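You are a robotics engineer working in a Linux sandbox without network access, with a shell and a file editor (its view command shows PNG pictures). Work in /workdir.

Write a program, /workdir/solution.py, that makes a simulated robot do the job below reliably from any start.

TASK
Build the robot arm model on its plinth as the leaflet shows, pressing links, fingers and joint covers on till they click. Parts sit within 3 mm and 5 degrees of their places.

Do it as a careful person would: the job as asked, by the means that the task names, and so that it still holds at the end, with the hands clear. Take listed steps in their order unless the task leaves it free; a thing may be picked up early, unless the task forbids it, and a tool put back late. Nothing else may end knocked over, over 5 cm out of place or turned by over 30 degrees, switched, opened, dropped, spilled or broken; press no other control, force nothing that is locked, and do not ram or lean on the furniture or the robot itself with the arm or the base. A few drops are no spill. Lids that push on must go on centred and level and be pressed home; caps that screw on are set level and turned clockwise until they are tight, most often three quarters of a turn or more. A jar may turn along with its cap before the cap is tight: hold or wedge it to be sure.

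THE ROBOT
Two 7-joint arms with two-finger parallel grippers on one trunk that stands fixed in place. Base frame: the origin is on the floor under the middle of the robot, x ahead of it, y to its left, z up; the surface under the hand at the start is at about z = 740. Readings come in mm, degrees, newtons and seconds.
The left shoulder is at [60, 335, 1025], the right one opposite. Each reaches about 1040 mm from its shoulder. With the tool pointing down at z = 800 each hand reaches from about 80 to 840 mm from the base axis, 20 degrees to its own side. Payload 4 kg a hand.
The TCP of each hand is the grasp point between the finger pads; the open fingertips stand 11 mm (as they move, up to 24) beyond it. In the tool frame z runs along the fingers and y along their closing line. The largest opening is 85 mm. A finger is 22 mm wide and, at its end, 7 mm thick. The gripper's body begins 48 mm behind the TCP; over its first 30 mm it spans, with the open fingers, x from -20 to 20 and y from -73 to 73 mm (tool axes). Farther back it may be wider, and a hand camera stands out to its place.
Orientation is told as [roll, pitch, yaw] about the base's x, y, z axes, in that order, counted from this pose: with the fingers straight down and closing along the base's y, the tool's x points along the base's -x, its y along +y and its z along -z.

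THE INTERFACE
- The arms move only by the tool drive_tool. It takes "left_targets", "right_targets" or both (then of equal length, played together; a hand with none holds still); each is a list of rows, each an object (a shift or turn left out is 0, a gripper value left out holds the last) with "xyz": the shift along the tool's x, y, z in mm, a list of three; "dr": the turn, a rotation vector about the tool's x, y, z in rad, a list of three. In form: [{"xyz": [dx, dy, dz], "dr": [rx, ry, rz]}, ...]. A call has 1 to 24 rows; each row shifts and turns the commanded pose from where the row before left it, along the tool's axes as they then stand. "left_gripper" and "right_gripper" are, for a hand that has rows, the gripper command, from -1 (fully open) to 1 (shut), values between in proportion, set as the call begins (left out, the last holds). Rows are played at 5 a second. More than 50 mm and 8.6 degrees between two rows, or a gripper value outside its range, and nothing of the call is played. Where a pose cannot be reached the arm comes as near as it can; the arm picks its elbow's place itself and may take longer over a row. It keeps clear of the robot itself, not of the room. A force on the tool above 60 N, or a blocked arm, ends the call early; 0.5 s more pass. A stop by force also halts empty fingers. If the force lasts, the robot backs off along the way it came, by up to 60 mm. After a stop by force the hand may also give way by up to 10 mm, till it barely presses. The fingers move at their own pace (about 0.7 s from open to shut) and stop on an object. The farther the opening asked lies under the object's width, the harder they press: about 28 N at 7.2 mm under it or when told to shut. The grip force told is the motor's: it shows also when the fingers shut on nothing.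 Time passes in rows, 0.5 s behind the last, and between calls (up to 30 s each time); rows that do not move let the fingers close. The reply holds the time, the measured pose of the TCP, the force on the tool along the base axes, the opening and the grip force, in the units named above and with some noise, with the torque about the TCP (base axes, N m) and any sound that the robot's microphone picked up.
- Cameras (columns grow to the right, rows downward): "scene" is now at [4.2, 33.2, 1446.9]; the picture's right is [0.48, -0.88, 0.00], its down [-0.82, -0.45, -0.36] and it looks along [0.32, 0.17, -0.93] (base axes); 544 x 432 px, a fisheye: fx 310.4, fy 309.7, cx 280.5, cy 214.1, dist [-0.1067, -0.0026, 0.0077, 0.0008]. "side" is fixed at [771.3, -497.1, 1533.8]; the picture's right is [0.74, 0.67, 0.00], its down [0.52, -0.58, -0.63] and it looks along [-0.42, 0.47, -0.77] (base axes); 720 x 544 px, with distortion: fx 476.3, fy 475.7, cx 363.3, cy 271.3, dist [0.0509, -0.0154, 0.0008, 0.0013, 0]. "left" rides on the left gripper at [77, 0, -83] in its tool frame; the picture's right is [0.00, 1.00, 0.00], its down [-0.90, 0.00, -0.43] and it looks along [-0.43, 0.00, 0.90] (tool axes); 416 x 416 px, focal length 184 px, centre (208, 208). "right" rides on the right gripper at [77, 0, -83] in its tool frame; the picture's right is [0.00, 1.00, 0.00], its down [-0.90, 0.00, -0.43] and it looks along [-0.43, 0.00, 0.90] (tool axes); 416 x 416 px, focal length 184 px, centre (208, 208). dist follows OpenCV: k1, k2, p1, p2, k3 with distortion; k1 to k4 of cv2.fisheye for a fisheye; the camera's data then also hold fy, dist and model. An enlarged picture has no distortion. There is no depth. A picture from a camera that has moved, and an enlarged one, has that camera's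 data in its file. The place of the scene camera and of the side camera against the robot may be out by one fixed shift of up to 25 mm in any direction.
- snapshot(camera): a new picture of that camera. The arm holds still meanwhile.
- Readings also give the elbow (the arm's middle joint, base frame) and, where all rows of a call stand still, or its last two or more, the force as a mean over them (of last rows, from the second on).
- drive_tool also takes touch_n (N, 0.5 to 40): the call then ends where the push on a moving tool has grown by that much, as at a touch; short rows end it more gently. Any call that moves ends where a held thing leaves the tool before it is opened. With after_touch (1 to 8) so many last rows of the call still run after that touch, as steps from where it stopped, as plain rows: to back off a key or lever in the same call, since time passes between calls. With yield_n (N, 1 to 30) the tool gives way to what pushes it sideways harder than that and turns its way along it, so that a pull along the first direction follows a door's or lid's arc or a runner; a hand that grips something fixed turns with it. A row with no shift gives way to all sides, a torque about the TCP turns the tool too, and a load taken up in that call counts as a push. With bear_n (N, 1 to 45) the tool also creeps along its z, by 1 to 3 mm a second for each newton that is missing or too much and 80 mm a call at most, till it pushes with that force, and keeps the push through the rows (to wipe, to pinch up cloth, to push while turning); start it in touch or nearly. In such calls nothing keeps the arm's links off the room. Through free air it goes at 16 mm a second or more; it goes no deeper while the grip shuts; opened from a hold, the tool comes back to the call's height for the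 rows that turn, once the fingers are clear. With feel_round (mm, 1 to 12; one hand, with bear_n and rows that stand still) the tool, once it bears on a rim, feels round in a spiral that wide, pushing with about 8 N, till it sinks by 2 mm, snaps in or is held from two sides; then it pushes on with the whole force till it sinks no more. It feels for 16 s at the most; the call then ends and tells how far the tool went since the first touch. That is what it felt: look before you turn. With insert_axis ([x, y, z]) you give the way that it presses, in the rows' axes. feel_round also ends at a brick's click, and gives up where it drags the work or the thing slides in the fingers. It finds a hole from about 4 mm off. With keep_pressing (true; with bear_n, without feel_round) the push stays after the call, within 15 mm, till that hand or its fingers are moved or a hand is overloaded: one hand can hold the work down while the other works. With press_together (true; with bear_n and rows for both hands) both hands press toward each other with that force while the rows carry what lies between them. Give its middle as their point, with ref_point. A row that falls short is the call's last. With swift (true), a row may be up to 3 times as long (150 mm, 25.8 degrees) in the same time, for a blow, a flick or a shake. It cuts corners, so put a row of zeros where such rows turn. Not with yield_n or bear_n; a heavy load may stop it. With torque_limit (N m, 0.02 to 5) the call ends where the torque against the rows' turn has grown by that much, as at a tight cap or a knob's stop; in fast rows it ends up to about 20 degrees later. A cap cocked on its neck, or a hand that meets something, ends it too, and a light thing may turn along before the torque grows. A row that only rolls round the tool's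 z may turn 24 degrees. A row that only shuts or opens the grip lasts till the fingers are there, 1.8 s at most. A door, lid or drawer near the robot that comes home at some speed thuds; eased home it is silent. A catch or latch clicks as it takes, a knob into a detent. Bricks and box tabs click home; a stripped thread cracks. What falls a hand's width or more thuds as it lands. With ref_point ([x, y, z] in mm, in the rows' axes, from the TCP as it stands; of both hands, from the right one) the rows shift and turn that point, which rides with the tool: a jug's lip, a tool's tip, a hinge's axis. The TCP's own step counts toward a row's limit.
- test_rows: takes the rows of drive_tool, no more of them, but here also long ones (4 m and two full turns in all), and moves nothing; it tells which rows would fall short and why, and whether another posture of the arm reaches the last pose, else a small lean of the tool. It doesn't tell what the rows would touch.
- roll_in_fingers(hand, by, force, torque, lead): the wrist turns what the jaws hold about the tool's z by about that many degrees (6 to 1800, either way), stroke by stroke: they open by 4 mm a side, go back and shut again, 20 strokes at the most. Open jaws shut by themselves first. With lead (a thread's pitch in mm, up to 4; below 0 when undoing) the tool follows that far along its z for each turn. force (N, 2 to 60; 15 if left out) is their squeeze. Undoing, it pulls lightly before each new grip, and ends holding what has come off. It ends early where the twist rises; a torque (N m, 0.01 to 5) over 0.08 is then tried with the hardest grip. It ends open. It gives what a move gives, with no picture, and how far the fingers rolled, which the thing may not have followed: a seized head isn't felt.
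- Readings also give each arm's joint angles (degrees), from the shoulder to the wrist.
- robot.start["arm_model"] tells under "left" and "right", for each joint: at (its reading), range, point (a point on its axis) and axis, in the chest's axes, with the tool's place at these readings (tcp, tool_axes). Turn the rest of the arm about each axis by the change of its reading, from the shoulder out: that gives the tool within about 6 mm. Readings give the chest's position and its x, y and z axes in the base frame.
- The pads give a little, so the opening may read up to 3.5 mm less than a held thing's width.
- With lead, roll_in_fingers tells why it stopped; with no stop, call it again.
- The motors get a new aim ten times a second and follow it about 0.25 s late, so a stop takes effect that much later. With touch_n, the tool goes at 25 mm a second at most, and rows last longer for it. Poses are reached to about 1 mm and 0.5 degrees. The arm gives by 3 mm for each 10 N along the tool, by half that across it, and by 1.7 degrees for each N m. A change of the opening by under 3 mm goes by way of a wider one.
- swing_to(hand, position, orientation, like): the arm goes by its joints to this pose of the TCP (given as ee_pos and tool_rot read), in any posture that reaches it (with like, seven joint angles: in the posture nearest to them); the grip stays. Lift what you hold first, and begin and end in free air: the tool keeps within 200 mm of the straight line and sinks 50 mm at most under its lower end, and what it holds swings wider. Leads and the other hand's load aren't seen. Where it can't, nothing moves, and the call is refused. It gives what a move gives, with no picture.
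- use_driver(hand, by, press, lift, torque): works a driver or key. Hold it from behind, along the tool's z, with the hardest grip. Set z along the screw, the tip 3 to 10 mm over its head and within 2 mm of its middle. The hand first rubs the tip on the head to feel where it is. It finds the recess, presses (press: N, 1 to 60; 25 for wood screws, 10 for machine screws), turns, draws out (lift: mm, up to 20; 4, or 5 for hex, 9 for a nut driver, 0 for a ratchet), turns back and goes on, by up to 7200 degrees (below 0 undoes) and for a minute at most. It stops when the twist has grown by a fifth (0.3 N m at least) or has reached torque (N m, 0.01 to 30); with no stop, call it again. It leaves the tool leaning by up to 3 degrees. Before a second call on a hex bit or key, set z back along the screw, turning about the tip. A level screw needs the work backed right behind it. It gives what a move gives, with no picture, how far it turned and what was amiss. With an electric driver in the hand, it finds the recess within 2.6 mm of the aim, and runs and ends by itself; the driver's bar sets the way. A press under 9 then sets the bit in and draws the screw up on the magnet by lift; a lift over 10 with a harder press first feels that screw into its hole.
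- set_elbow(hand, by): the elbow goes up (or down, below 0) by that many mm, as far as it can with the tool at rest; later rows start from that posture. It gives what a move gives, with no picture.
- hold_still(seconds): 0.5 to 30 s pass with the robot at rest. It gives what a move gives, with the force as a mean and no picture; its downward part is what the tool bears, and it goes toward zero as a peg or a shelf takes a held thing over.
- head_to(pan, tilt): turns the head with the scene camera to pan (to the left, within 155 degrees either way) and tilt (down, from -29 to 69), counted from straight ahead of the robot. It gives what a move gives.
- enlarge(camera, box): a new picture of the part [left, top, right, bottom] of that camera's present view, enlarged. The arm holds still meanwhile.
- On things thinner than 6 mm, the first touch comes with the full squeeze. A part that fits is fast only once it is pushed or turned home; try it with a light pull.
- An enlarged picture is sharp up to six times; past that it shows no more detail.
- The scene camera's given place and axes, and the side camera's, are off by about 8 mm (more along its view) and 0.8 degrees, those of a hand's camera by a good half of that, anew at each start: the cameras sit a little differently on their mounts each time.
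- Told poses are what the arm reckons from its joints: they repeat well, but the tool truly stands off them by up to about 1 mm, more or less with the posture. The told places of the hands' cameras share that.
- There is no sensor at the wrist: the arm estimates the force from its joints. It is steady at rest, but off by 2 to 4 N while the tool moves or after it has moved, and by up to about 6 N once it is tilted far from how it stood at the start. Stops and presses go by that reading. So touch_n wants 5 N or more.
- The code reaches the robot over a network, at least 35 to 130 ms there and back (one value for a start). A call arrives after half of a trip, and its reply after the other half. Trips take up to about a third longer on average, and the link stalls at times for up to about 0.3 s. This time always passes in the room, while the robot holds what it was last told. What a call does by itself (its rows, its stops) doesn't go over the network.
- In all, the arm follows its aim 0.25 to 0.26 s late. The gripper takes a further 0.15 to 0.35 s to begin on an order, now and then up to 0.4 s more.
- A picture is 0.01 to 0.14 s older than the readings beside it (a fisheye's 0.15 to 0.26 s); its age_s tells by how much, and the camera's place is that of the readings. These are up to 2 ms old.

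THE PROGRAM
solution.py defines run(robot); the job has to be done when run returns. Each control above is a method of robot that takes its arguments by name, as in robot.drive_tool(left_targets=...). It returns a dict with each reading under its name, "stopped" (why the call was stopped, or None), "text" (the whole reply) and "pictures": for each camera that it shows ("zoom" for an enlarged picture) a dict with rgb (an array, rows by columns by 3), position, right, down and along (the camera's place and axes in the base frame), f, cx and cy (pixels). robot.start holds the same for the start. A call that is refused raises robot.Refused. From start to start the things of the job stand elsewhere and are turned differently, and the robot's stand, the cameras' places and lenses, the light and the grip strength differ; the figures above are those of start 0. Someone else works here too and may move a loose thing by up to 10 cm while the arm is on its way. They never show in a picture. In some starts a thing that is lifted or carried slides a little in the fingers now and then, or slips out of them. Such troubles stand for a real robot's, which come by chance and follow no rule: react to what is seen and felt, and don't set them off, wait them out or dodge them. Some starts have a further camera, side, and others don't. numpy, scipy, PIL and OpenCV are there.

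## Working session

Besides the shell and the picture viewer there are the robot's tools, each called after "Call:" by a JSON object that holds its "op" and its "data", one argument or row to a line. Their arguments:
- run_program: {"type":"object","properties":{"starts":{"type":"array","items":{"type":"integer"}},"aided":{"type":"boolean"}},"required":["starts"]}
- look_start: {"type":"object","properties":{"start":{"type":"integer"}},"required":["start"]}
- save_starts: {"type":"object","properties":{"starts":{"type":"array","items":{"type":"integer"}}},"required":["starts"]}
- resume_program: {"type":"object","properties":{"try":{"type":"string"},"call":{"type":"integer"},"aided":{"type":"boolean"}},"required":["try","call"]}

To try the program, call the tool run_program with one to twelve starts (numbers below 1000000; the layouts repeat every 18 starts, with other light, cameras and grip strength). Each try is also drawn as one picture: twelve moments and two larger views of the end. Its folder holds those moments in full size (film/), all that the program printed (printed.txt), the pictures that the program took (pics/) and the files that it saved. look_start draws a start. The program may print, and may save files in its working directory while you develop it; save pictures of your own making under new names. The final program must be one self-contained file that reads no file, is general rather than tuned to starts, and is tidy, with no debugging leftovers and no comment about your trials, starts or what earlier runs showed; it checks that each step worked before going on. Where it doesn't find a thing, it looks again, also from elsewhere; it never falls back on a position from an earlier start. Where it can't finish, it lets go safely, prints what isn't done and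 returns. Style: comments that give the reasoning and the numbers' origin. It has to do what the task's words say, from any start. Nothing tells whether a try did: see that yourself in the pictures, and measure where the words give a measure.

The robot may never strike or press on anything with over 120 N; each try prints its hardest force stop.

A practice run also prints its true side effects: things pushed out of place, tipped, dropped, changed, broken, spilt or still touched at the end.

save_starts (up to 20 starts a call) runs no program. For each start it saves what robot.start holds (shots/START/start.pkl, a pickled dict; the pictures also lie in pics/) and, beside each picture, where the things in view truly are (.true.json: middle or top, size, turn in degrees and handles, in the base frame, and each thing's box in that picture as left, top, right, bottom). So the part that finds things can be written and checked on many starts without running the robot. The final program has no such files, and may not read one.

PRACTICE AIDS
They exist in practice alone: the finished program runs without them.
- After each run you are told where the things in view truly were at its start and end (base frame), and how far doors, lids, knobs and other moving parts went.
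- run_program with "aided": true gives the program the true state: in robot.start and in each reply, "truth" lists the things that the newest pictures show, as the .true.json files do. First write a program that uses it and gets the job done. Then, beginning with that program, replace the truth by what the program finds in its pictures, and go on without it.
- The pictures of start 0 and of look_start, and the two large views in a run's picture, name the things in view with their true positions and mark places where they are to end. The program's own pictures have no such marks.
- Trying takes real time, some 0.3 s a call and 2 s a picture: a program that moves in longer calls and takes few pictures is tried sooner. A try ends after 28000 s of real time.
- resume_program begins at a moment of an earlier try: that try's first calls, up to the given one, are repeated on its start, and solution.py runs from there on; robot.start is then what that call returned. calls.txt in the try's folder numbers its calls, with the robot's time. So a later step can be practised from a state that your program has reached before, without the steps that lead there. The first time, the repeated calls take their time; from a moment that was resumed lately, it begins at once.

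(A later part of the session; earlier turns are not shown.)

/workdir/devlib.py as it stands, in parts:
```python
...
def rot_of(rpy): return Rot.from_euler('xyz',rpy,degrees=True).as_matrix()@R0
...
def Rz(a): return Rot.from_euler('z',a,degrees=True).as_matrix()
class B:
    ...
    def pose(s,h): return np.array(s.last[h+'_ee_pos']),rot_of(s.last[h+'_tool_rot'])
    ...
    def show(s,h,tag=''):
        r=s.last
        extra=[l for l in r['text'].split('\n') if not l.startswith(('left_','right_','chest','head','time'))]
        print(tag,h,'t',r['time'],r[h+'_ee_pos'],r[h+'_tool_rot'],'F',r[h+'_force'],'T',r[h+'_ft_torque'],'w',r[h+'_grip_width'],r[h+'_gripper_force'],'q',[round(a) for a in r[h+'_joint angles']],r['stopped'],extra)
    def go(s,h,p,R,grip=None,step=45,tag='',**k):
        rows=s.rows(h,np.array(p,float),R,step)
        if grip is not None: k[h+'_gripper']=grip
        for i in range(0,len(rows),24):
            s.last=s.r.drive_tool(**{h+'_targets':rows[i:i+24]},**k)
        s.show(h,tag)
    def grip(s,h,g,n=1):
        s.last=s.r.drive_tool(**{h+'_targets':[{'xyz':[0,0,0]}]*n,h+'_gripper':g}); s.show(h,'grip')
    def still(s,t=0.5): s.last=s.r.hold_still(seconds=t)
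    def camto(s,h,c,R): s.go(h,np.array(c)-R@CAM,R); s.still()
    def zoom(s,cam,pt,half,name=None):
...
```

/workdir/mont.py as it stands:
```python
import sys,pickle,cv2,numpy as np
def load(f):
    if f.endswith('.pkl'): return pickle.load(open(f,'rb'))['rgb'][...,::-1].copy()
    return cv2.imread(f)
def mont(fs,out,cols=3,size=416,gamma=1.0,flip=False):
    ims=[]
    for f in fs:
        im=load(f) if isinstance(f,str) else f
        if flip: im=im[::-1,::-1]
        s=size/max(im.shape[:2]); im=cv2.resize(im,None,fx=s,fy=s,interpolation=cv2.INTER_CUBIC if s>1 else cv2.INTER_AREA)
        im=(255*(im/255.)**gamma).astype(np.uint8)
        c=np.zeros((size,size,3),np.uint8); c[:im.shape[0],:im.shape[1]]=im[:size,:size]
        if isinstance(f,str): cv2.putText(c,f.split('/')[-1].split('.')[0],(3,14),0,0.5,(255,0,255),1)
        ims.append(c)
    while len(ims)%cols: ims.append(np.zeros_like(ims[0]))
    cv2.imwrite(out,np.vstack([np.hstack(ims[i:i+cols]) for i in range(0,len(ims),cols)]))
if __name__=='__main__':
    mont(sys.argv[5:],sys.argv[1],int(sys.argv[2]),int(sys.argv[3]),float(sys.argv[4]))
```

View /workdir/tmp/a.png

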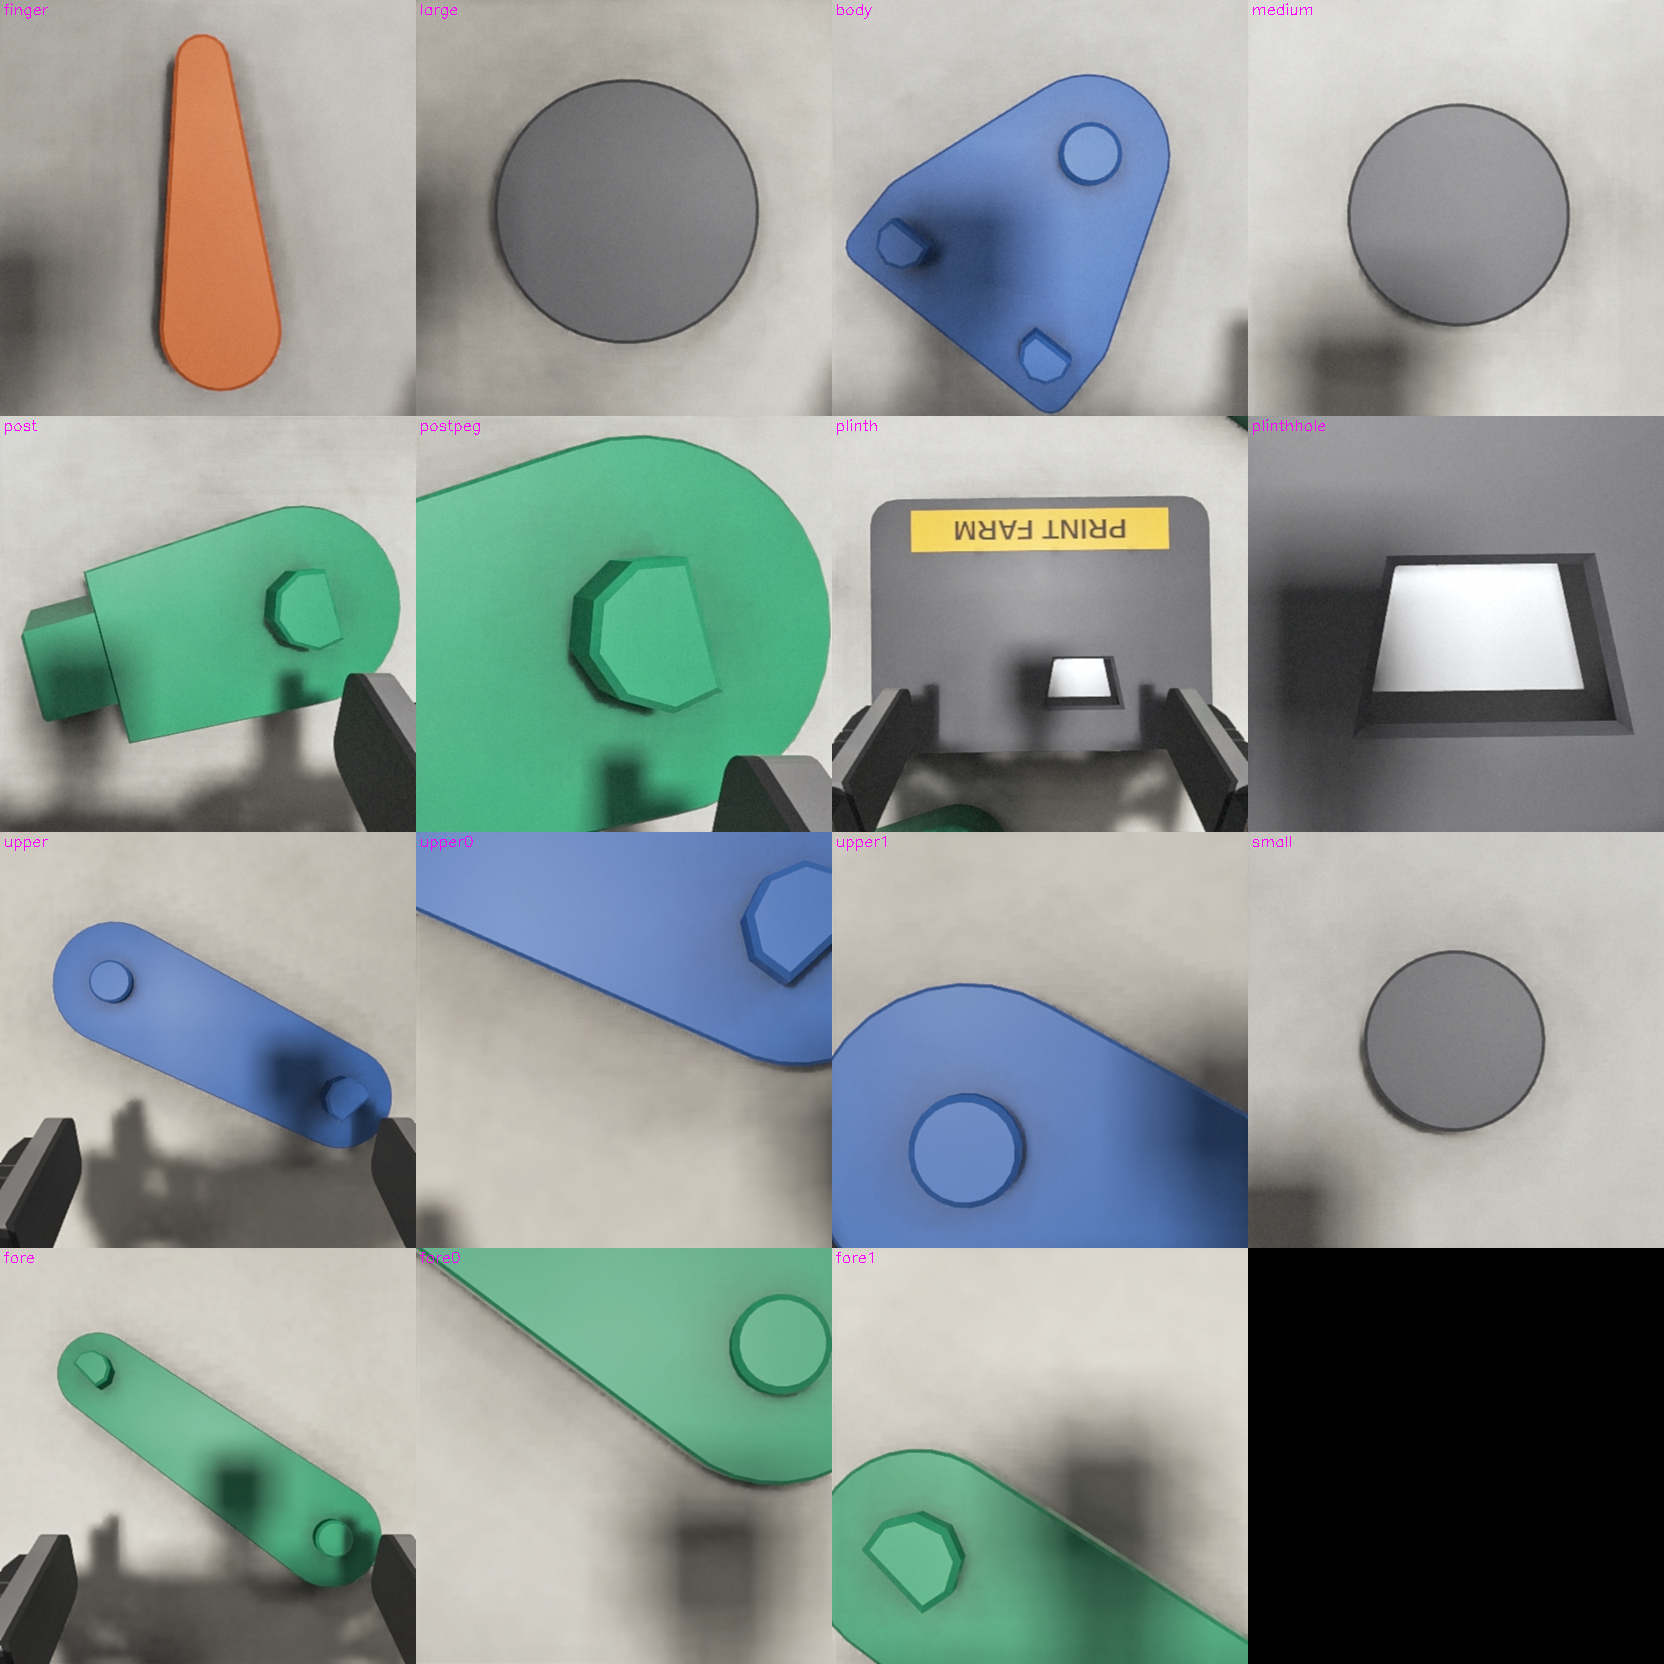

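View /workdir/tmp/b.png

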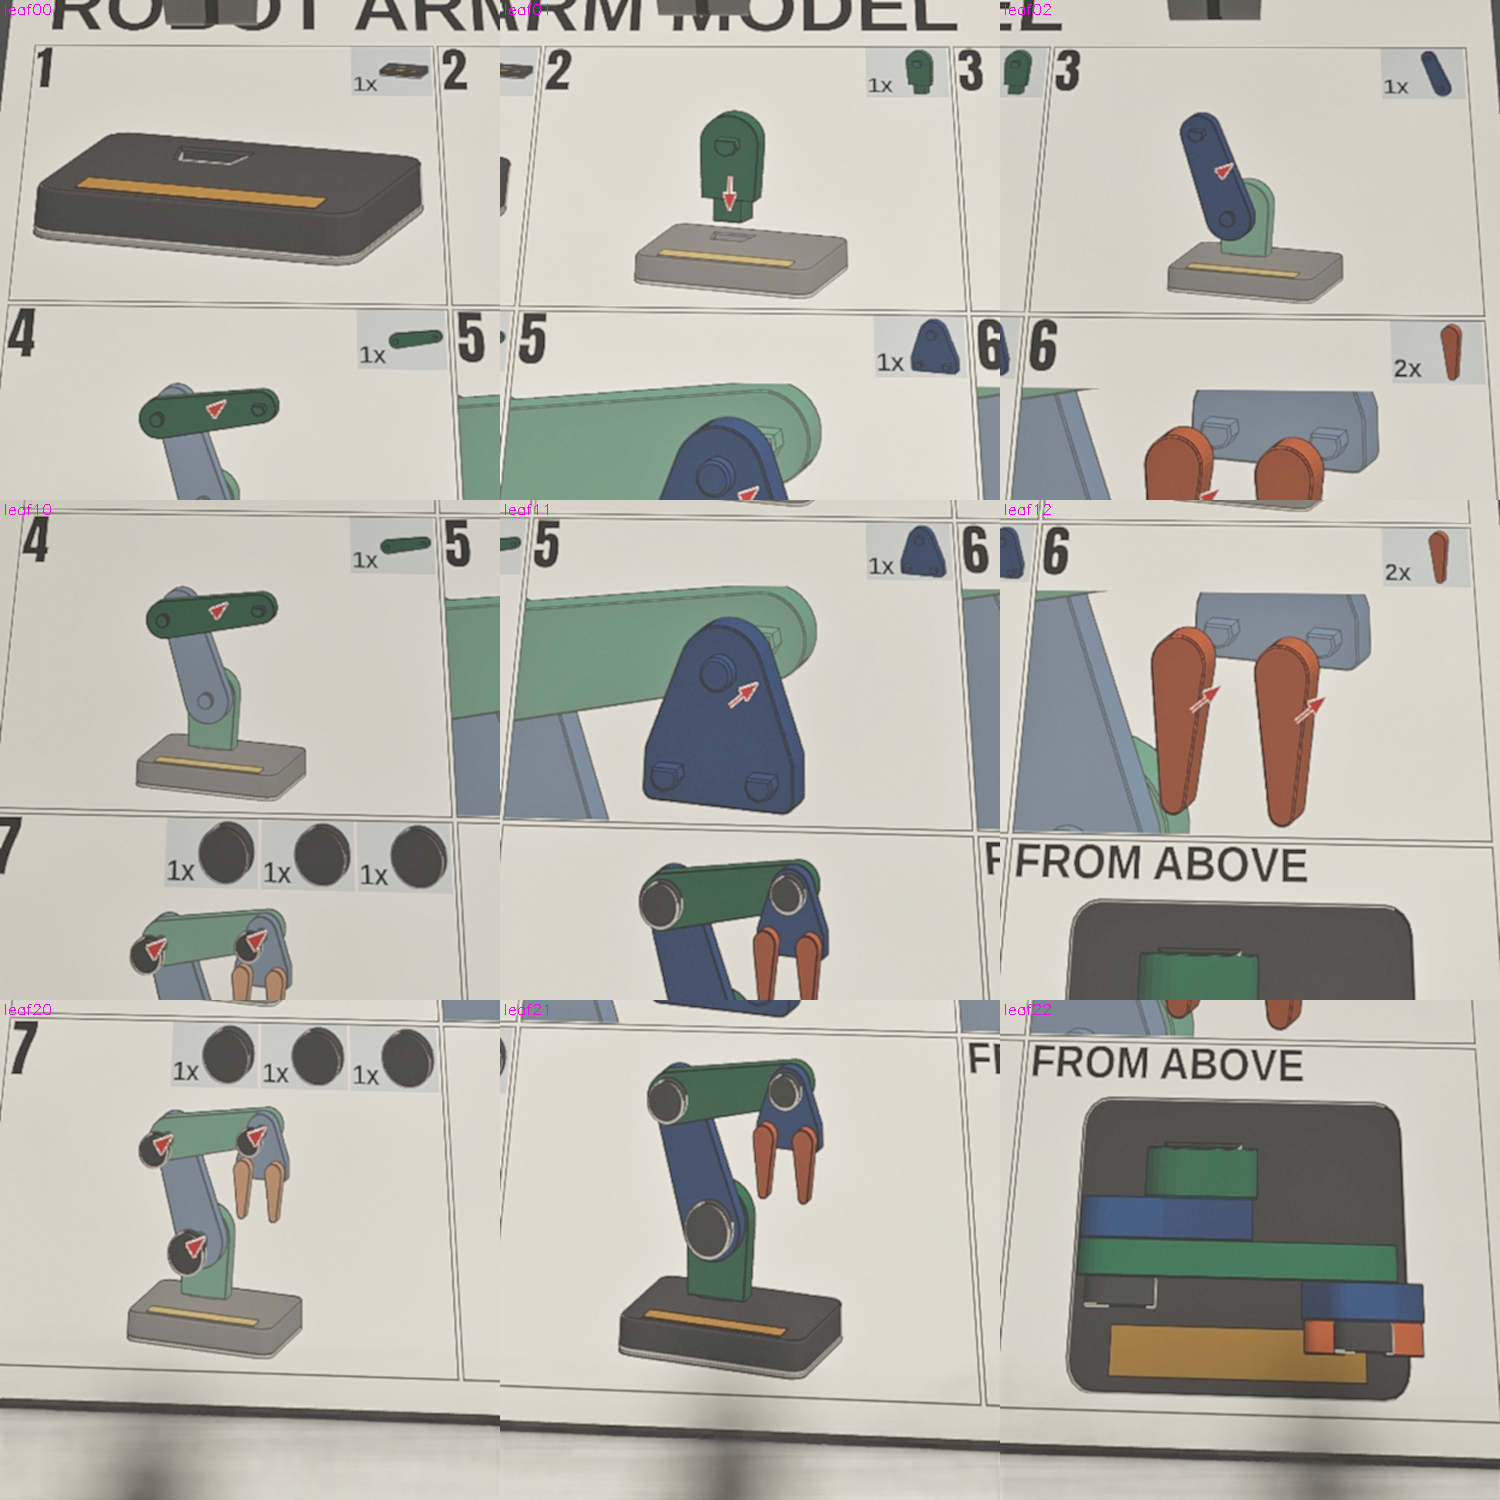

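```bash
cd /workdir
cat devlib.py > solution.py; cat >> solution.py <<'EOF'
def tip(w): return 11+57*(np.sqrt(1-((w/2-5.1)/57)**2)-0.755)
def g_of(w): return 1-2*w/85
def run(robot):
    b=B(robot)
    b.go('left',[400,350,1080],rot_of([0,0,0]))
    # tip heights
    for w in (0,20,40,60,85):
        b.go('right',[570,-300,775],rot_of([0,0,0]),grip=g_of(w)); b.still(1)
        b.last=robot.drive_tool(right_targets=[{'xyz':[0,0,1.5]}]*22,touch_n=6); b.show('right','touch %d'%w)
        b.still(1); b.show('right','rest')
        b.last=robot.drive_tool(right_targets=[{'xyz':[0,0,0]}]*3); b.show('right','zero')
        b.last=robot.drive_tool(right_targets=[{'xyz':[0,0,-1]}]); b.show('right','-1')
        b.last=robot.drive_tool(right_targets=[{'xyz':[0,0,-1]}]); b.show('right','-1')
        b.last=robot.drive_tool(right_targets=[{'xyz':[0,0,-1]}]); b.show('right','-1')
    b.go('right',[570,-300,900],rot_of([0,0,0]))
    def look(n,c,yaw,w,up):
        R=rot_of([0,0,yaw])
        b.go('right',[c[0],c[1],850],R,grip=g_of(min(85,w+20)))
        b.go('right',[c[0],c[1],742+tip(w)],R,step=25); b.go('right',[c[0],c[1],742+tip(w)],R)
        b.grip('right',1)
        b.go('right',[c[0],c[1],900],R); b.still(1); b.show('right','lifted')
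        p,Rr=b.pose('right'); b.zoom('right',p+Rr@[0,0,15],45,n+'_held')
        b.go('right',[450,-60,930],rot_of([0,0,yaw]))
        H=np.array([[0,-1,0],[0,0,1],[1,0,0.]]); H[:,1]=np.cross(H[:,2],H[:,0])
        b.go('right',[450,-60,930],H)
        L=np.array([[0,1,0],[0,0,-1],[1,0,0.]]); L[:,1]=np.cross(L[:,2],L[:,0]); L=L@Rot.from_euler('y',25.5,degrees=True).as_matrix()
        b.camto('left',[450,150,930+up],L)
        b.zoom('left',[450,-38,930+up],36,n+'_under')
        b.camto('left',[450,150,990+up],L)
        b.zoom('left',[450,-38,930+up],36,n+'_under2')
        b.go('right',[450,-100,930],rot_of([0,0,yaw]))
        b.go('right',[c[0],c[1],850],R)
        b.go('right',[c[0],c[1],742.5+tip(w)],R,step=25)
        b.grip('right',g_of(min(85,w+20)))
        b.go('right',[c[0],c[1],900],R)
    # tool x (camera side) points along yaw+180
    look('large',[250,-321],0,38,0)
    c=np.array([346,-299,0])+Rz(-86)@[0,14,0]; look('finger',c,-86+90,18,0)
    look('body',[302,-147],51,61,0)
    c=np.array([599,-57,0])+Rz(15)@[0,0,0]; look('post',c,15-90,52,-20)
    c=np.array([330,85,0])+Rz(-136)@[-47,-8,0]; look('fore',c,-136+11.5+180,40,0)
EOF
```

```text
(no output)
```

Call:
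{"op": "run_program", "data": {
  "starts": [0]
}}

```text
start 0: the program ran to its end; ended at 228 s after 142 calls; force stops 3, the hardest at 67 N; side effects: none; picture: runs/004_start0/film.png
truly, at the start (base frame, mm): model plinth middle [476.0, 7.0, 753.0], turned -89.0 degrees; shoulder post middle [599.0, -57.0, 755.0], turned 15.0 degrees; upper arm link middle [349.0, 302.0, 753.0], turned -47.0 degrees; forearm link middle [330.0, 85.0, 752.0], turned -136.0 degrees; gripper body middle [302.0, -147.0, 751.0], turned 51.0 degrees; gripper finger middle [690.0, -250.0, 746.0], turned -21.0 degrees; gripper finger middle [346.0, -299.0, 746.0], turned -86.0 degrees; large joint cover middle [250.0, -321.0, 746.0], turned 21.0 degrees; medium joint cover middle [457.0, -121.0, 746.0], turned 99.0 degrees; small joint cover middle [481.0, -234.0, 746.0], turned -62.0 degrees; robot model leaflet middle [765.0, 7.0, 873.0], turned -92.0 degrees
truly, at the end (base frame, mm): model plinth middle [476.0, 7.0, 753.0], turned -89.0 degrees; shoulder post middle [598.0, -57.0, 755.0], turned 15.0 degrees; upper arm link middle [258.0, 290.0, 753.0], turned -26.0 degrees; forearm link middle [330.0, 85.0, 752.0], turned -136.0 degrees; gripper body middle [303.0, -146.0, 751.0], turned 51.0 degrees; gripper finger middle [690.0, -250.0, 746.0], turned -21.0 degrees; gripper finger middle [363.0, -201.0, 746.0], turned -109.0 degrees; large joint cover middle [250.0, -321.0, 746.0], turned 21.0 degrees; medium joint cover middle [457.0, -121.0, 746.0], turned 99.0 degrees; small joint cover middle [481.0, -234.0, 746.0], turned -62.0 degrees; robot model leaflet middle [765.0, 7.0, 873.0], turned -92.0 degrees
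-0.23, -1.02] w 82.4 0.0 q [-41, 104, -63, 107, -48, 49, 160] None ["left joints allow a turn about the tool's z of: [50.0, -350.0]", 'the left forearm leant on something, up to 7 N', 'hardest press of base, trunk or arm so far: 52 N', 'stops so far: 9, the hardest at 60 N']
 right t 221.2 [450.4, -99.9, 930.0] [-0.2, -0.1, 55.4] F [0.2, 0.7, 1.2] T [-0.34, 0.07, -0.09] w 0.0 22.8 q [-11, 58, -88, 94, 58, 86, 155] None ["right joints allow a turn about the tool's z of: [360.0, -30.0]", 'hardest press of base, trunk or arm so far: 52 N', 'stops so far: 9, the hardest at 60 N']
 right t 223.0 [383.4, 57.2, 872.7] [0.8, -1.8, 54.6] F [-5.9, -0.4, 1.9] T [-0.11, -0.45, -0.22] w 0.0 23.0 q [12, 62, -79, 90, 62, 78, 138] stopped in row 6 (left hand): the force on the tool passed its limit at 60 N (the readings are from after the stop); the commanded pose is now the measured one ["right joints allow a turn about the tool's z of: [360.0, -40.0]", 'hardest press of base, trunk or arm so far: 52 N', 'stops so far: 10, the hardest at 60 N', 'stopped in row 6 (left hand): the force on the tool passed its limit at 60 N (the readings are from after the stop); the commanded pose is now the measured one']
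 right t 224.7 [380.2, 89.4, 824.0] [0.9, -5.8, 52.2] F [-3.4, -3.5, 2.8] T [0.28, -0.18, -0.43] w 0.0 22.8 q [16, 65, -74, 92, 69, 70, 130] stopped in row 6 (left hand): the force on the tool passed its limit at 67 N (the readings are from after the stop) (hand on the other arm); the commanded pose is now the measured one ["right joints allow a turn about the tool's z of: [360.0, -50.0]", 'hardest press of base, trunk or arm so far: 52 N', 'stops so far: 11, the hardest at 67 N', 'stopped in row 6 (left hand): the force on the tool passed its limit at 67 N (the readings are from after the stop) (hand on the other arm); the commanded pose is now the measured one']
grip right t 226.5 [380.2, 89.3, 823.9] [0.4, -5.2, 52.3] F [-2.3, -4.8, 2.3] T [0.58, -0.31, -0.32] w 60.0 0.1 q [16, 65, -74, 92, 68, 71, 130] None ["right joints allow a turn about the tool's z of: [360.0, -50.0]", 'hardest press of base, trunk or arm so far: 52 N', 'stops so far: 11, the hardest at 67 N']
 right t 227.6 [359.9, 109.2, 874.1] [4.8, 0.8, 53.0] F [0.7, -25.4, -35.6] T [2.68, 1.92, -1.6] w 57.9 0.1 q [20, 64, -77, 81, 58, 80, 138] None ["right joints allow a turn about the tool's z of: [360.0, -40.0]", 'hardest press of base, trunk or arm so far: 52 N', 'stops so far: 11, the hardest at 67 N']
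```

```bash
cd /workdir; d=runs/004_start0; cut -c1-260 $d/printed.txt | sed 's/"[a-z]* joints allow[^"]*"//' | head -62;  python3 mont.py tmp/a.png 3 400 0.7 $d/{large,finger,body,post}_{held,under,under2}.pkl
```

```text
 left t 2.1 [399.4, 350.1, 1080.2] [-0.1, -0.1, 0.1] F [1.9, 0.7, -1.3] T [0.05, 0.09, -0.06] w 85.1 0.1 q [-51, 9, -55, 95, 7, 80, 176] None []
 right t 4.3 [569.4, -300.1, 773.9] [0.1, 0.1, 0.0] F [-0.3, 0.1, -0.5] T [-0.01, -0.03, -0.05] w 0.0 21.1 q [-23, 57, -48, 91, 49, 55, 139] None []
touch 0 right t 8.6 [570.2, -300.5, 763.6] [0.0, 0.0, -0.1] F [-0.8, 0.9, 1.6] T [-0.23, -0.12, -0.31] w 0.0 21.3 q [-23, 58, -47, 92, 50, 54, 138] stopped in row 10 (right hand): the force on the tool changed by as much as was asked; the commanded pose now li
rest right t 10.2 [570.4, -300.5, 763.6] [0.0, 0.0, -0.1] F [-0.5, 1.4, 1.3] T [-0.27, -0.16, -0.3] w 0.0 21.5 q [-23, 58, -47, 92, 50, 54, 138] None []
zero right t 11.5 [570.4, -300.5, 763.6] [0.0, 0.0, -0.1] F [-0.2, 1.5, 1.3] T [-0.28, -0.12, -0.3] w 0.0 21.2 q [-23, 58, -47, 92, 50, 54, 138] None []
-1 right t 12.3 [570.3, -300.5, 764.8] [0.0, 0.0, -0.1] F [-0.6, 1.2, 0.2] T [-0.25, -0.12, -0.32] w 0.0 21.7 q [-23, 57, -47, 92, 50, 54, 138] None []
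-1 right t 13.2 [570.5, -300.6, 765.9] [0.0, 0.0, -0.1] F [-1.1, 0.8, 0.7] T [-0.19, -0.15, -0.36] w 0.0 21.4 q [-23, 57, -47, 91, 50, 54, 138] None []
-1 right t 14.0 [570.4, -300.5, 767.1] [0.0, 0.0, -0.1] F [-0.6, 2.0, 1.0] T [-0.37, -0.03, -0.35] w 0.0 21.9 q [-23, 57, -47, 91, 49, 54, 138] None []
 right t 15.3 [569.8, -299.3, 774.2] [0.0, 0.0, -0.1] F [-0.7, -1.4, 1.4] T [0.06, -0.03, -0.21] w 20.0 0.1 q [-23, 56, -48, 91, 49, 55, 139] None []
touch 20 right t 19.7 [569.6, -299.7, 763.8] [0.0, 0.0, -0.1] F [-2.0, -0.1, 1.4] T [-0.03, -0.25, -0.09] w 20.0 0.0 q [-23, 57, -47, 92, 50, 54, 138] stopped in row 10 (right hand): the force on the tool changed by as much as was asked; the commanded pose now
rest right t 21.3 [569.8, -299.8, 763.9] [0.0, 0.0, -0.1] F [-2.2, 0.1, 0.7] T [-0.1, -0.32, -0.08] w 20.0 0.1 q [-23, 57, -47, 92, 50, 54, 138] None []
zero right t 22.6 [569.8, -299.8, 763.9] [0.0, 0.0, -0.1] F [-2.0, 0.1, 0.8] T [-0.1, -0.29, -0.1] w 20.0 0.2 q [-23, 57, -47, 92, 50, 54, 138] None []
-1 right t 23.4 [569.9, -299.5, 764.9] [0.0, 0.0, -0.1] F [-1.9, 0.5, 1.3] T [-0.13, -0.24, -0.19] w 20.0 0.1 q [-23, 57, -47, 92, 50, 54, 138] None []
-1 right t 24.3 [570.0, -299.4, 766.1] [0.0, -0.1, -0.1] F [-2.0, 0.3, 1.2] T [-0.14, -0.26, -0.26] w 20.0 0.1 q [-23, 57, -47, 92, 49, 54, 138] None []
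-1 right t 25.1 [570.1, -299.6, 767.2] [0.0, 0.0, -0.1] F [-1.2, 0.5, 0.6] T [-0.14, -0.13, -0.25] w 20.0 0.0 q [-23, 57, -47, 92, 49, 54, 138] None []
 right t 26.5 [569.4, -300.2, 774.4] [0.0, 0.0, -0.1] F [0.1, -0.4, 1.0] T [0.08, 0.06, -0.14] w 40.0 0.1 q [-23, 56, -48, 92, 49, 55, 139] None []
touch 40 right t 31.1 [569.8, -300.1, 762.4] [0.0, 0.0, -0.1] F [-2.4, -0.8, 1.7] T [-0.07, -0.29, -0.14] w 40.0 0.1 q [-23, 58, -47, 92, 50, 54, 138] stopped in row 12 (right hand): the force on the tool changed by as much as was asked; the commanded pose now
rest right t 32.7 [569.7, -300.2, 762.4] [0.0, 0.0, -0.1] F [-2.2, -1.0, 1.1] T [-0.01, -0.24, -0.15] w 40.0 0.1 q [-23, 58, -47, 92, 50, 54, 138] None []
zero right t 33.9 [569.8, -300.2, 762.4] [0.0, 0.0, -0.1] F [-2.2, -0.9, 0.7] T [-0.05, -0.25, -0.14] w 40.0 0.1 q [-23, 58, -47, 92, 50, 54, 138] None []
-1 right t 34.8 [569.8, -300.0, 763.3] [0.0, -0.1, -0.1] F [-1.8, -0.8, 1.1] T [0.0, -0.26, -0.16] w 40.0 0.0 q [-23, 57, -47, 92, 50, 54, 138] None []
-1 right t 35.6 [570.0, -300.0, 764.5] [0.0, -0.1, -0.1] F [-0.9, -0.7, 1.6] T [-0.02, -0.18, -0.17] w 40.0 0.0 q [-23, 57, -47, 92, 50, 54, 138] None []
-1 right t 36.5 [570.0, -300.3, 765.5] [0.0, -0.1, -0.1] F [0.2, 0.2, 1.1] T [-0.15, -0.04, -0.14] w 40.0 0.2 q [-23, 57, -47, 92, 49, 54, 138] None []
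 right t 37.8 [569.5, -300.2, 775.0] [0.0, -0.1, 0.4] F [-2.1, -0.2, -0.3] T [0.06, -0.23, -0.22] w 60.0 0.0 q [-23, 56, -48, 91, 49, 55, 139] None []
touch 60 right t 42.6 [569.6, -299.6, 758.8] [0.0, 0.0, 0.4] F [-1.9, -1.4, 2.3] T [0.2, -0.08, -0.15] w 60.0 0.2 q [-23, 58, -46, 92, 50, 53, 138] stopped in row 13 (right hand): the force on the tool changed by as much as was asked; the commanded pose now li
rest right t 44.2 [569.7, -299.6, 758.8] [0.0, -0.1, 0.4] F [-1.9, -1.4, 2.1] T [0.19, -0.1, -0.15] w 60.0 0.0 q [-23, 58, -46, 92, 50, 53, 138] None []
zero right t 45.4 [569.7, -299.6, 758.8] [0.0, -0.1, 0.4] F [-1.9, -1.4, 2.1] T [0.21, -0.1, -0.15] w 60.0 0.1 q [-23, 58, -46, 92, 50, 53, 138] None []
-1 right t 46.3 [569.6, -299.6, 759.7] [0.0, -0.1, 0.4] F [-2.6, -1.0, 1.6] T [0.07, -0.19, -0.19] w 60.0 0.0 q [-23, 58, -46, 92, 50, 53, 138] None []
-1 right t 47.1 [569.8, -299.6, 760.8] [0.0, -0.1, 0.4] F [-2.8, -1.3, 1.1] T [0.17, -0.21, -0.16] w 60.0 0.0 q [-23, 58, -46, 92, 50, 53, 138] None []
-1 right t 48.1 [569.8, -299.7, 761.9] [0.0, -0.1, 0.4] F [-3.1, -1.0, 1.5] T [0.1, -0.23, -0.19] w 60.0 0.2 q [-23, 58, -47, 92, 50, 53, 139] None []
 right t 49.5 [570.0, -300.3, 774.6] [0.0, -0.1, -0.1] F [-0.9, -1.0, 0.4] T [0.07, 0.06, -0.24] w 84.8 0.2 q [-23, 56, -47, 91, 49, 55, 139] None []
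touch 85 right t 55.4 [570.0, -300.4, 750.9] [0.0, -0.1, -0.1] F [-1.9, -2.1, 2.0] T [0.19, -0.21, 0.05] w 85.1 0.0 q [-22, 58, -46, 92, 50, 52, 138] stopped in row 18 (right hand): the force on the tool changed by as much as was asked; the commanded pose now 
rest right t 57.0 [570.0, -300.4, 750.9] [0.0, -0.1, -0.1] F [-2.0, -2.3, 2.1] T [0.2, -0.22, 0.02] w 85.1 0.3 q [-22, 58, -46, 92, 50, 52, 138] None []
zero right t 58.2 [570.1, -300.4, 750.9] [0.0, -0.1, -0.1] F [-2.1, -2.2, 2.0] T [0.19, -0.23, 0.01] w 85.1 0.2 q [-22, 58, -46, 92, 50, 52, 138] None []
-1 right t 59.1 [570.1, -300.7, 751.8] [0.0, -0.1, -0.1] F [-2.9, -1.7, 1.7] T [0.14, -0.33, -0.05] w 84.8 0.0 q [-22, 58, -46, 92, 50, 52, 138] None []
-1 right t 59.9 [569.6, -299.6, 752.9] [0.0, -0.1, -0.1] F [-2.0, -2.1, 1.0] T [0.26, -0.22, -0.13] w 84.8 0.1 q [-22, 58, -46, 92, 50, 52, 138] None []
-1 right t 60.8 [569.7, -299.4, 754.0] [0.0, -0.1, -0.1] F [-2.2, -1.9, 0.6] T [0.21, -0.29, -0.14] w 84.8 0.0 q [-22, 58, -46, 92, 50, 52, 138] None []
 right t 63.0 [571.1, -299.7, 898.7] [0.0, 0.1, 0.0] F [-1.5, 0.5, -1.9] T [-0.09, -0.22, -0.14] w 84.8 0.1 q [-26, 47, -54, 84, 39, 69, 146] None []
 right t 66.1 [250.5, -321.7, 851.7] [0.1, 0.1, 0.0] F [-1.3, -1.0, -0.3] T [0.09, -0.12, -0.21] w 57.9 0.1 q [-56, 21, -72, 145, 37, 34, 134] None []
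 right t 66.9 [250.3, -321.7, 851.6] [0.1, 0.1, 0.0] F [-1.3, -1.5, 0.1] T [0.14, -0.1, -0.2] w 57.9 0.1 q [-56, 21, -72, 145, 37, 34, 134] None ['right hand out of reach, approached as far as the arm can: row 1 (row 1: joint 4 at its end (1 is at the shoulder
 right t 68.1 [250.2, -321.5, 850.7] [0.0, 0.2, 0.0] F [-2.6, -0.4, -0.9] T [-0.07, -0.31, -0.19] w 57.9 0.1 q [-58, 25, -76, 145, 43, 37, 126] None ['right hand out of reach, approached as far as the arm can: row 1 (row 1: joint 4 at its end (1 is at the shou
grip right t 69.9 [250.3, -321.5, 850.8] [0.0, 0.1, 0.0] F [-2.7, -0.2, -0.5] T [-0.13, -0.35, -0.2] w 0.0 22.1 q [-58, 25, -76, 145, 43, 37, 126] None []
 right t 71.0 [251.0, -321.2, 900.0] [0.0, 0.0, 0.0] F [-2.2, -0.1, 0.7] T [-0.19, -0.12, -0.28] w 0.0 22.0 q [-77, 24, -99, 139, 32, 49, 136] None []
lifted right t 72.6 [251.0, -321.1, 899.9] [0.0, 0.1, 0.0] F [-2.1, 0.0, 0.7] T [-0.23, -0.14, -0.27] w 0.0 22.0 q [-77, 24, -99, 139, 32, 49, 136] None []
 right t 75.9 [449.7, -61.8, 930.7] [0.0, 0.2, 0.0] F [-0.4, 0.0, -0.1] T [-0.13, 0.01, -0.2] w 0.0 22.0 q [1, 42, -59, 90, 37, 70, 114] None []
 right t 80.3 [449.8, -58.6, 929.0] [133.7, 89.7, 43.7] F [0.4, -3.4, -0.7] T [0.0, 0.04, 0.07] w 0.0 22.3 q [-49, 97, -75, 114, -12, 26, 117] None []
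 left t 84.6 [455.0, 49.8, 906.7] [-174.8, 65.8, -86.2] F [2.1, 0.4, -0.8] T [0.16, 0.09, -0.48] w 85.1 0.1 q [-37, 100, -52, 100, -50, 61, 165] stopped in row 17 (left hand): the arm was blocked; the commanded pose is now the measured one ["left joints allow 
 left t 86.9 [449.2, 41.9, 956.0] [-179.9, 64.8, -89.9] F [1.9, -1.7, -2.0] T [-0.16, 0.11, -0.51] w 85.1 0.1 q [-38, 98, -56, 107, -56, 56, 166] None [, 'the left forearm leant on something, up t
 right t 91.8 [450.1, -100.6, 930.5] [0.0, -0.1, 0.2] F [-0.6, 0.6, -0.4] T [-0.21, 0.04, -0.19] w 0.0 21.2 q [-6, 40, -62, 94, 38, 69, 116] None [, 'stops so far: 1']
 right t 94.9 [250.3, -319.6, 850.1] [0.2, 0.4, -0.5] F [0.0, -0.9, -0.3] T [0.06, 0.09, -0.23] w 0.0 22.6 q [-59, 35, -87, 145, 52, 47, 111] None [, 'stops so far: 1']
 right t 95.7 [250.5, -319.6, 850.2] [0.2, 0.4, -0.4] F [-0.1, -0.5, -0.6] T [0.01, 0.09, -0.24] w 0.0 21.9 q [-58, 35, -87, 145, 52, 47, 111] None ['right hand out of reach, approached as far as the arm can: row 1 (row 1: joint 4 at its end (1 is at the shoul
grip right t 97.2 [250.5, -319.6, 850.2] [0.2, 0.4, -0.4] F [-0.3, -0.5, -0.5] T [0.02, 0.08, -0.25] w 57.9 0.1 q [-58, 35, -87, 145, 52, 47, 111] None [, 'stops so far: 1']
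 right t 98.2 [250.1, -320.1, 899.7] [-0.2, -0.3, 0.2] F [-1.6, 0.0, -1.3] T [0.01, -0.2, -0.23] w 57.9 0.0 q [-71, 34, -104, 140, 41, 57, 119] None [, 'stops so far: 1']
 right t 100.2 [359.7, -299.1, 850.7] [0.0, 0.3, 4.1] F [-0.6, 0.2, 1.5] T [-0.12, 0.13, -0.26] w 38.1 0.1 q [-45, 44, -76, 127, 54, 56, 119] None [, 'stops so far: 1']
 right t 101.8 [359.1, -297.9, 766.7] [0.2, 0.0, 4.1] F [-0.3, -0.5, -0.1] T [0.02, -0.1, -0.16] w 37.6 0.0 q [-35, 51, -61, 132, 73, 45, 104] None [, 'stops so far: 1']
 right t 102.8 [360.5, -298.0, 766.9] [-0.2, -0.1, 3.6] F [-0.8, -1.2, 1.4] T [0.04, -0.09, -0.16] w 37.6 0.0 q [-35, 51, -60, 132, 73, 45, 104] None [, 'stops so far: 1']
grip right t 104.0 [361.2, -298.4, 767.3] [-0.1, -0.2, 3.6] F [-1.4, -1.6, 2.3] T [0.08, -0.24, -0.14] w 0.0 22.8 q [-35, 51, -61, 132, 73, 45, 104] None [, 'stops so far: 1']
 right t 106.0 [360.4, -297.0, 898.9] [0.1, 0.2, 4.1] F [-2.1, -0.2, 1.5] T [-0.05, -0.21, -0.21] w 0.0 22.7 q [-50, 39, -84, 123, 46, 61, 126] None [, 'stops so far: 1']
lifted right t 107.7 [360.3, -297.1, 899.0] [0.1, 0.1, 4.1] F [-2.6, -0.4, 1.3] T [-0.05, -0.29, -0.23] w 0.0 22.3 q [-50, 39, -84, 123, 46, 61, 126] None ['stops so far: 1']
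 right t 109.8 [450.0, -59.5, 929.1] [-0.1, 0.3, 4.1] F [-0.8, -0.8, -0.4] T [-0.06, -0.06, -0.11] w 0.0 23.0 q [-2, 47, -68, 89, 44, 75, 112] None [, 'stops so far: 1']
 right t 113.6 [450.5, -60.5, 930.8] [63.1, 89.8, -27.1] F [-0.9, -3.0, -1.1] T [0.09, -0.02, -0.09] w 0.0 22.7 q [-50, 100, -78, 114, 0, 25, 105] None [, 'stops so far: 1']
 left t 114.9 [447.4, 43.7, 914.3] [-178.5, 64.1, -88.8] F [3.3, 0.3, 0.2] T [0.14, -0.09, -0.72] w 85.1 0.1 q [-37, 103, -53, 103, -52, 59, 167] stopped in row 2 (left hand): the arm was blocked (forearm on something outside); the commanded pose is now the me
 left t 117.0 [451.7, 41.5, 954.8] [179.6, 64.8, -90.3] F [3.2, -1.4, -2.4] T [-0.21, -0.03, -0.8] w 85.1 0.1 q [-38, 99, -57, 107, -55, 55, 166] None [, 'the left forearm leant on something, up t
```

View /workdir/tmp/a.png

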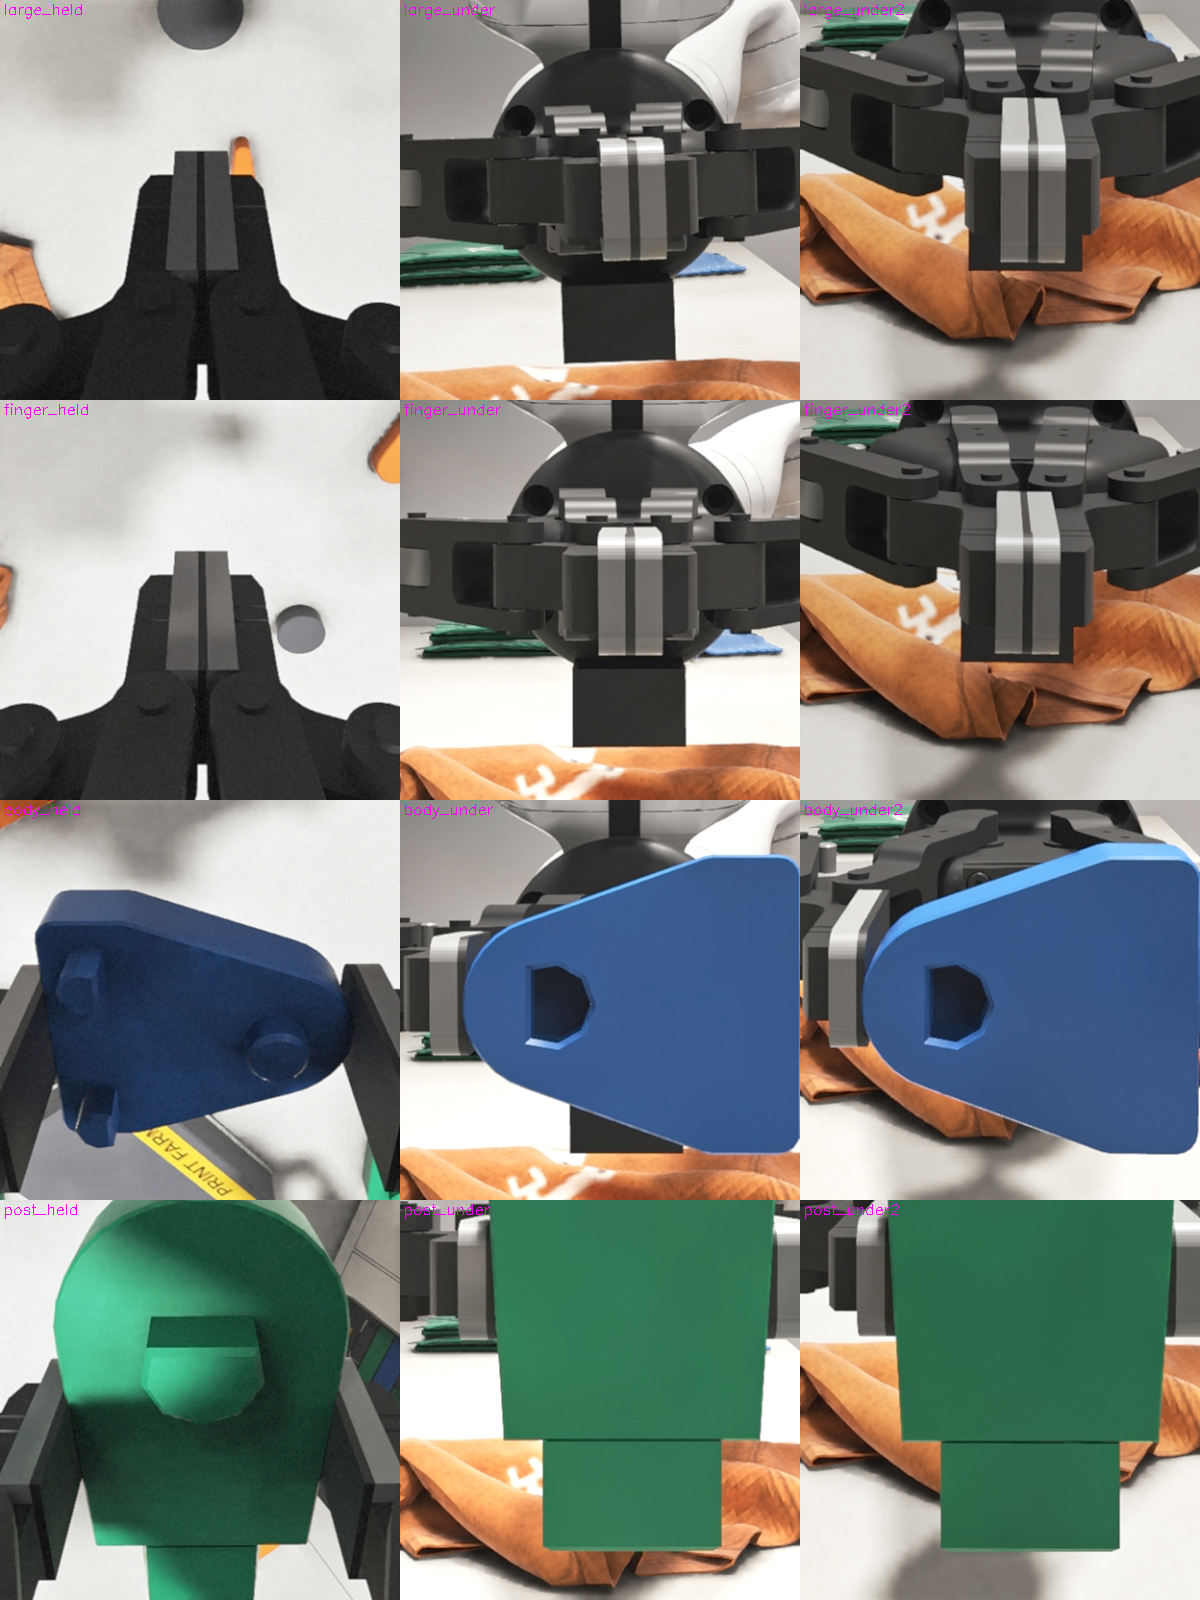

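```bash
cd /workdir; grep -m1 "touch 0" runs/004_start0/printed.txt | cut -c150-700; grep -m2 "out of reach" runs/004_start0/printed.txt | cut -c130-700; cat > rect.py <<'EOF'
import pickle,cv2,numpy as np,sys
from devlib import Rz
def proj(c,P):
    v=(P-c['position'])@np.array([c['right'],c['down'],c['along']]).T
    return np.stack([c['cx']+c['f']*v[...,0]/v[...,2],c['cy']+c['f']*v[...,1]/v[...,2]],-1)
def rect(c,ctr,yaw,z,hw,hh,s=10,dz=0):
    xs=np.arange(-hw,hw,1/s);ys=np.arange(hh,-hh,-1/s)
    X,Y=np.meshgrid(xs,ys);P=np.stack([X,Y,0*X],-1)@Rz(yaw).T+[ctr[0],ctr[1],z+dz]
    u=proj(c,P).astype(np.float32)-0.5
    return cv2.remap(c['rgb'][...,::-1],u[...,0],u[...,1],cv2.INTER_CUBIC)
if __name__=='__main__':
    d='runs/003_start0/'
    for n,ctr,D in (('large',[250,-321],38),('medium',[457,-121],32),('small',[481,-234],26)):
        c=pickle.load(open(d+n+'.pkl','rb'))
        im=rect(c,ctr,0,750.5,24,24,20); g=cv2.GaussianBlur(im.mean(2).astype(np.float32),(0,0),1.5)
        ang=np.linspace(0,2*np.pi,120,endpoint=False); cen=np.array([480.,480])
        m=(g<g[440:520,440:520].mean()+12).astype(np.uint8); nn,lab,st,ce=cv2.connectedComponentsWithStats(cv2.morphologyEx(m,cv2.MORPH_OPEN,np.ones((9,9))))
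        cen=ce[lab[480,480]]
        for it in range(3):
            r=np.arange(D*10-50,D*10+50,.5); pts=[]
            for a in ang:
                p=cv2.remap(g,(cen[0]+r*np.cos(a)).astype(np.float32)[None],(cen[1]+r*np.sin(a)).astype(np.float32)[None],cv2.INTER_LINEAR)[0]
                k=np.argmax(np.gradient(p)); pts.append(cen+r[k]*np.array([np.cos(a),np.sin(a)]))
            e=cv2.fitEllipse(np.array(pts,np.float32)); cen=np.array(e[0])
        print(n,(cen-480)/20*[1,-1],np.array(e[1])/20,D,c['position'][2]-750.5)
EOF
python3 rect.py
```

```text
topped in row 10 (right hand): the force on the tool changed by as much as was asked; the commanded pose now lies on the row's line, as far along as the tool got ["right joints allow a turn about the tool's z of: [360.0, -50.0]", "stopped in row 10 (right hand): the force on the tool changed by as much as was asked; the commanded pose now lies on the row's line, as far along as the tool got"]
, 34, 134] None ['right hand out of reach, approached as far as the arm can: row 1 (row 1: joint 4 at its end (1 is at the shoulder); short by 22.0 mm and 0.0 degrees)', "right joints allow a turn about the tool's z of: [330.0, -100.0]"]
, 43, 37, 126] None ['right hand out of reach, approached as far as the arm can: row 1 (row 1: joint 4 at its end (1 is at the shoulder); short by 42.0 mm and 0.0 degrees)', "right joints allow a turn about the tool's z of: [330.0, -100.0]"]
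large [0.2659317  0.27750244] [39.34523315 39.89624329] 38 164.70000000000005
medium [0.90596313 0.34168091] [33.10466614 33.40846558] 32 164.39999999999998
small [ 0.03283691 -0.3859024 ] [26.83096619 28.07415466] 26 164.20000000000005
```

```bash
cd /workdir; cat > tmp/r2.py <<'EOF'
import sys; sys.path.insert(0,'.')
from rect import *
d='runs/003_start0/'
def one(n,ctr,yaw,z,hw,hh,s=6):
    c=pickle.load(open(d+n+'.pkl','rb'))
    im=rect(c,ctr,yaw,z,hw,hh,s,dz=5.4)
    im=(255*(im/255.)**.8).astype(np.uint8)
    for x in range(-100,101,10):
        cv2.line(im,(int((x+hw)*s),0),(int((x+hw)*s),8 if x else 16),(0,0,255),1)
        cv2.line(im,(0,int((hh-x)*s)),(8 if x else 16,int((hh-x)*s)),(0,0,255),1)
        for y in range(-100,101,10): cv2.circle(im,(int((x+hw)*s),int((hh-y)*s)),1,(0,0,255),-1)
    return im
C=np.zeros((1500,1560,3),np.uint8)
def put(im,x,y): C[y:y+im.shape[0],x:x+im.shape[1]]=im
put(one('post',[599,-57],15,760,35,55),0,0)
put(one('upper',[349,302],-47,756,45,75),420,0)
put(one('body',[302,-147],51,754,35,35,8),960,0)
put(one('finger',[346,-299],-86,752,15,30,10),0,660)
put(one('fore',[330,85],-136,754,80,35),300,900)
cv2.imwrite('tmp/a.png',C[:1330])
EOF
python3 tmp/r2.py
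```

```text
(no output)
```

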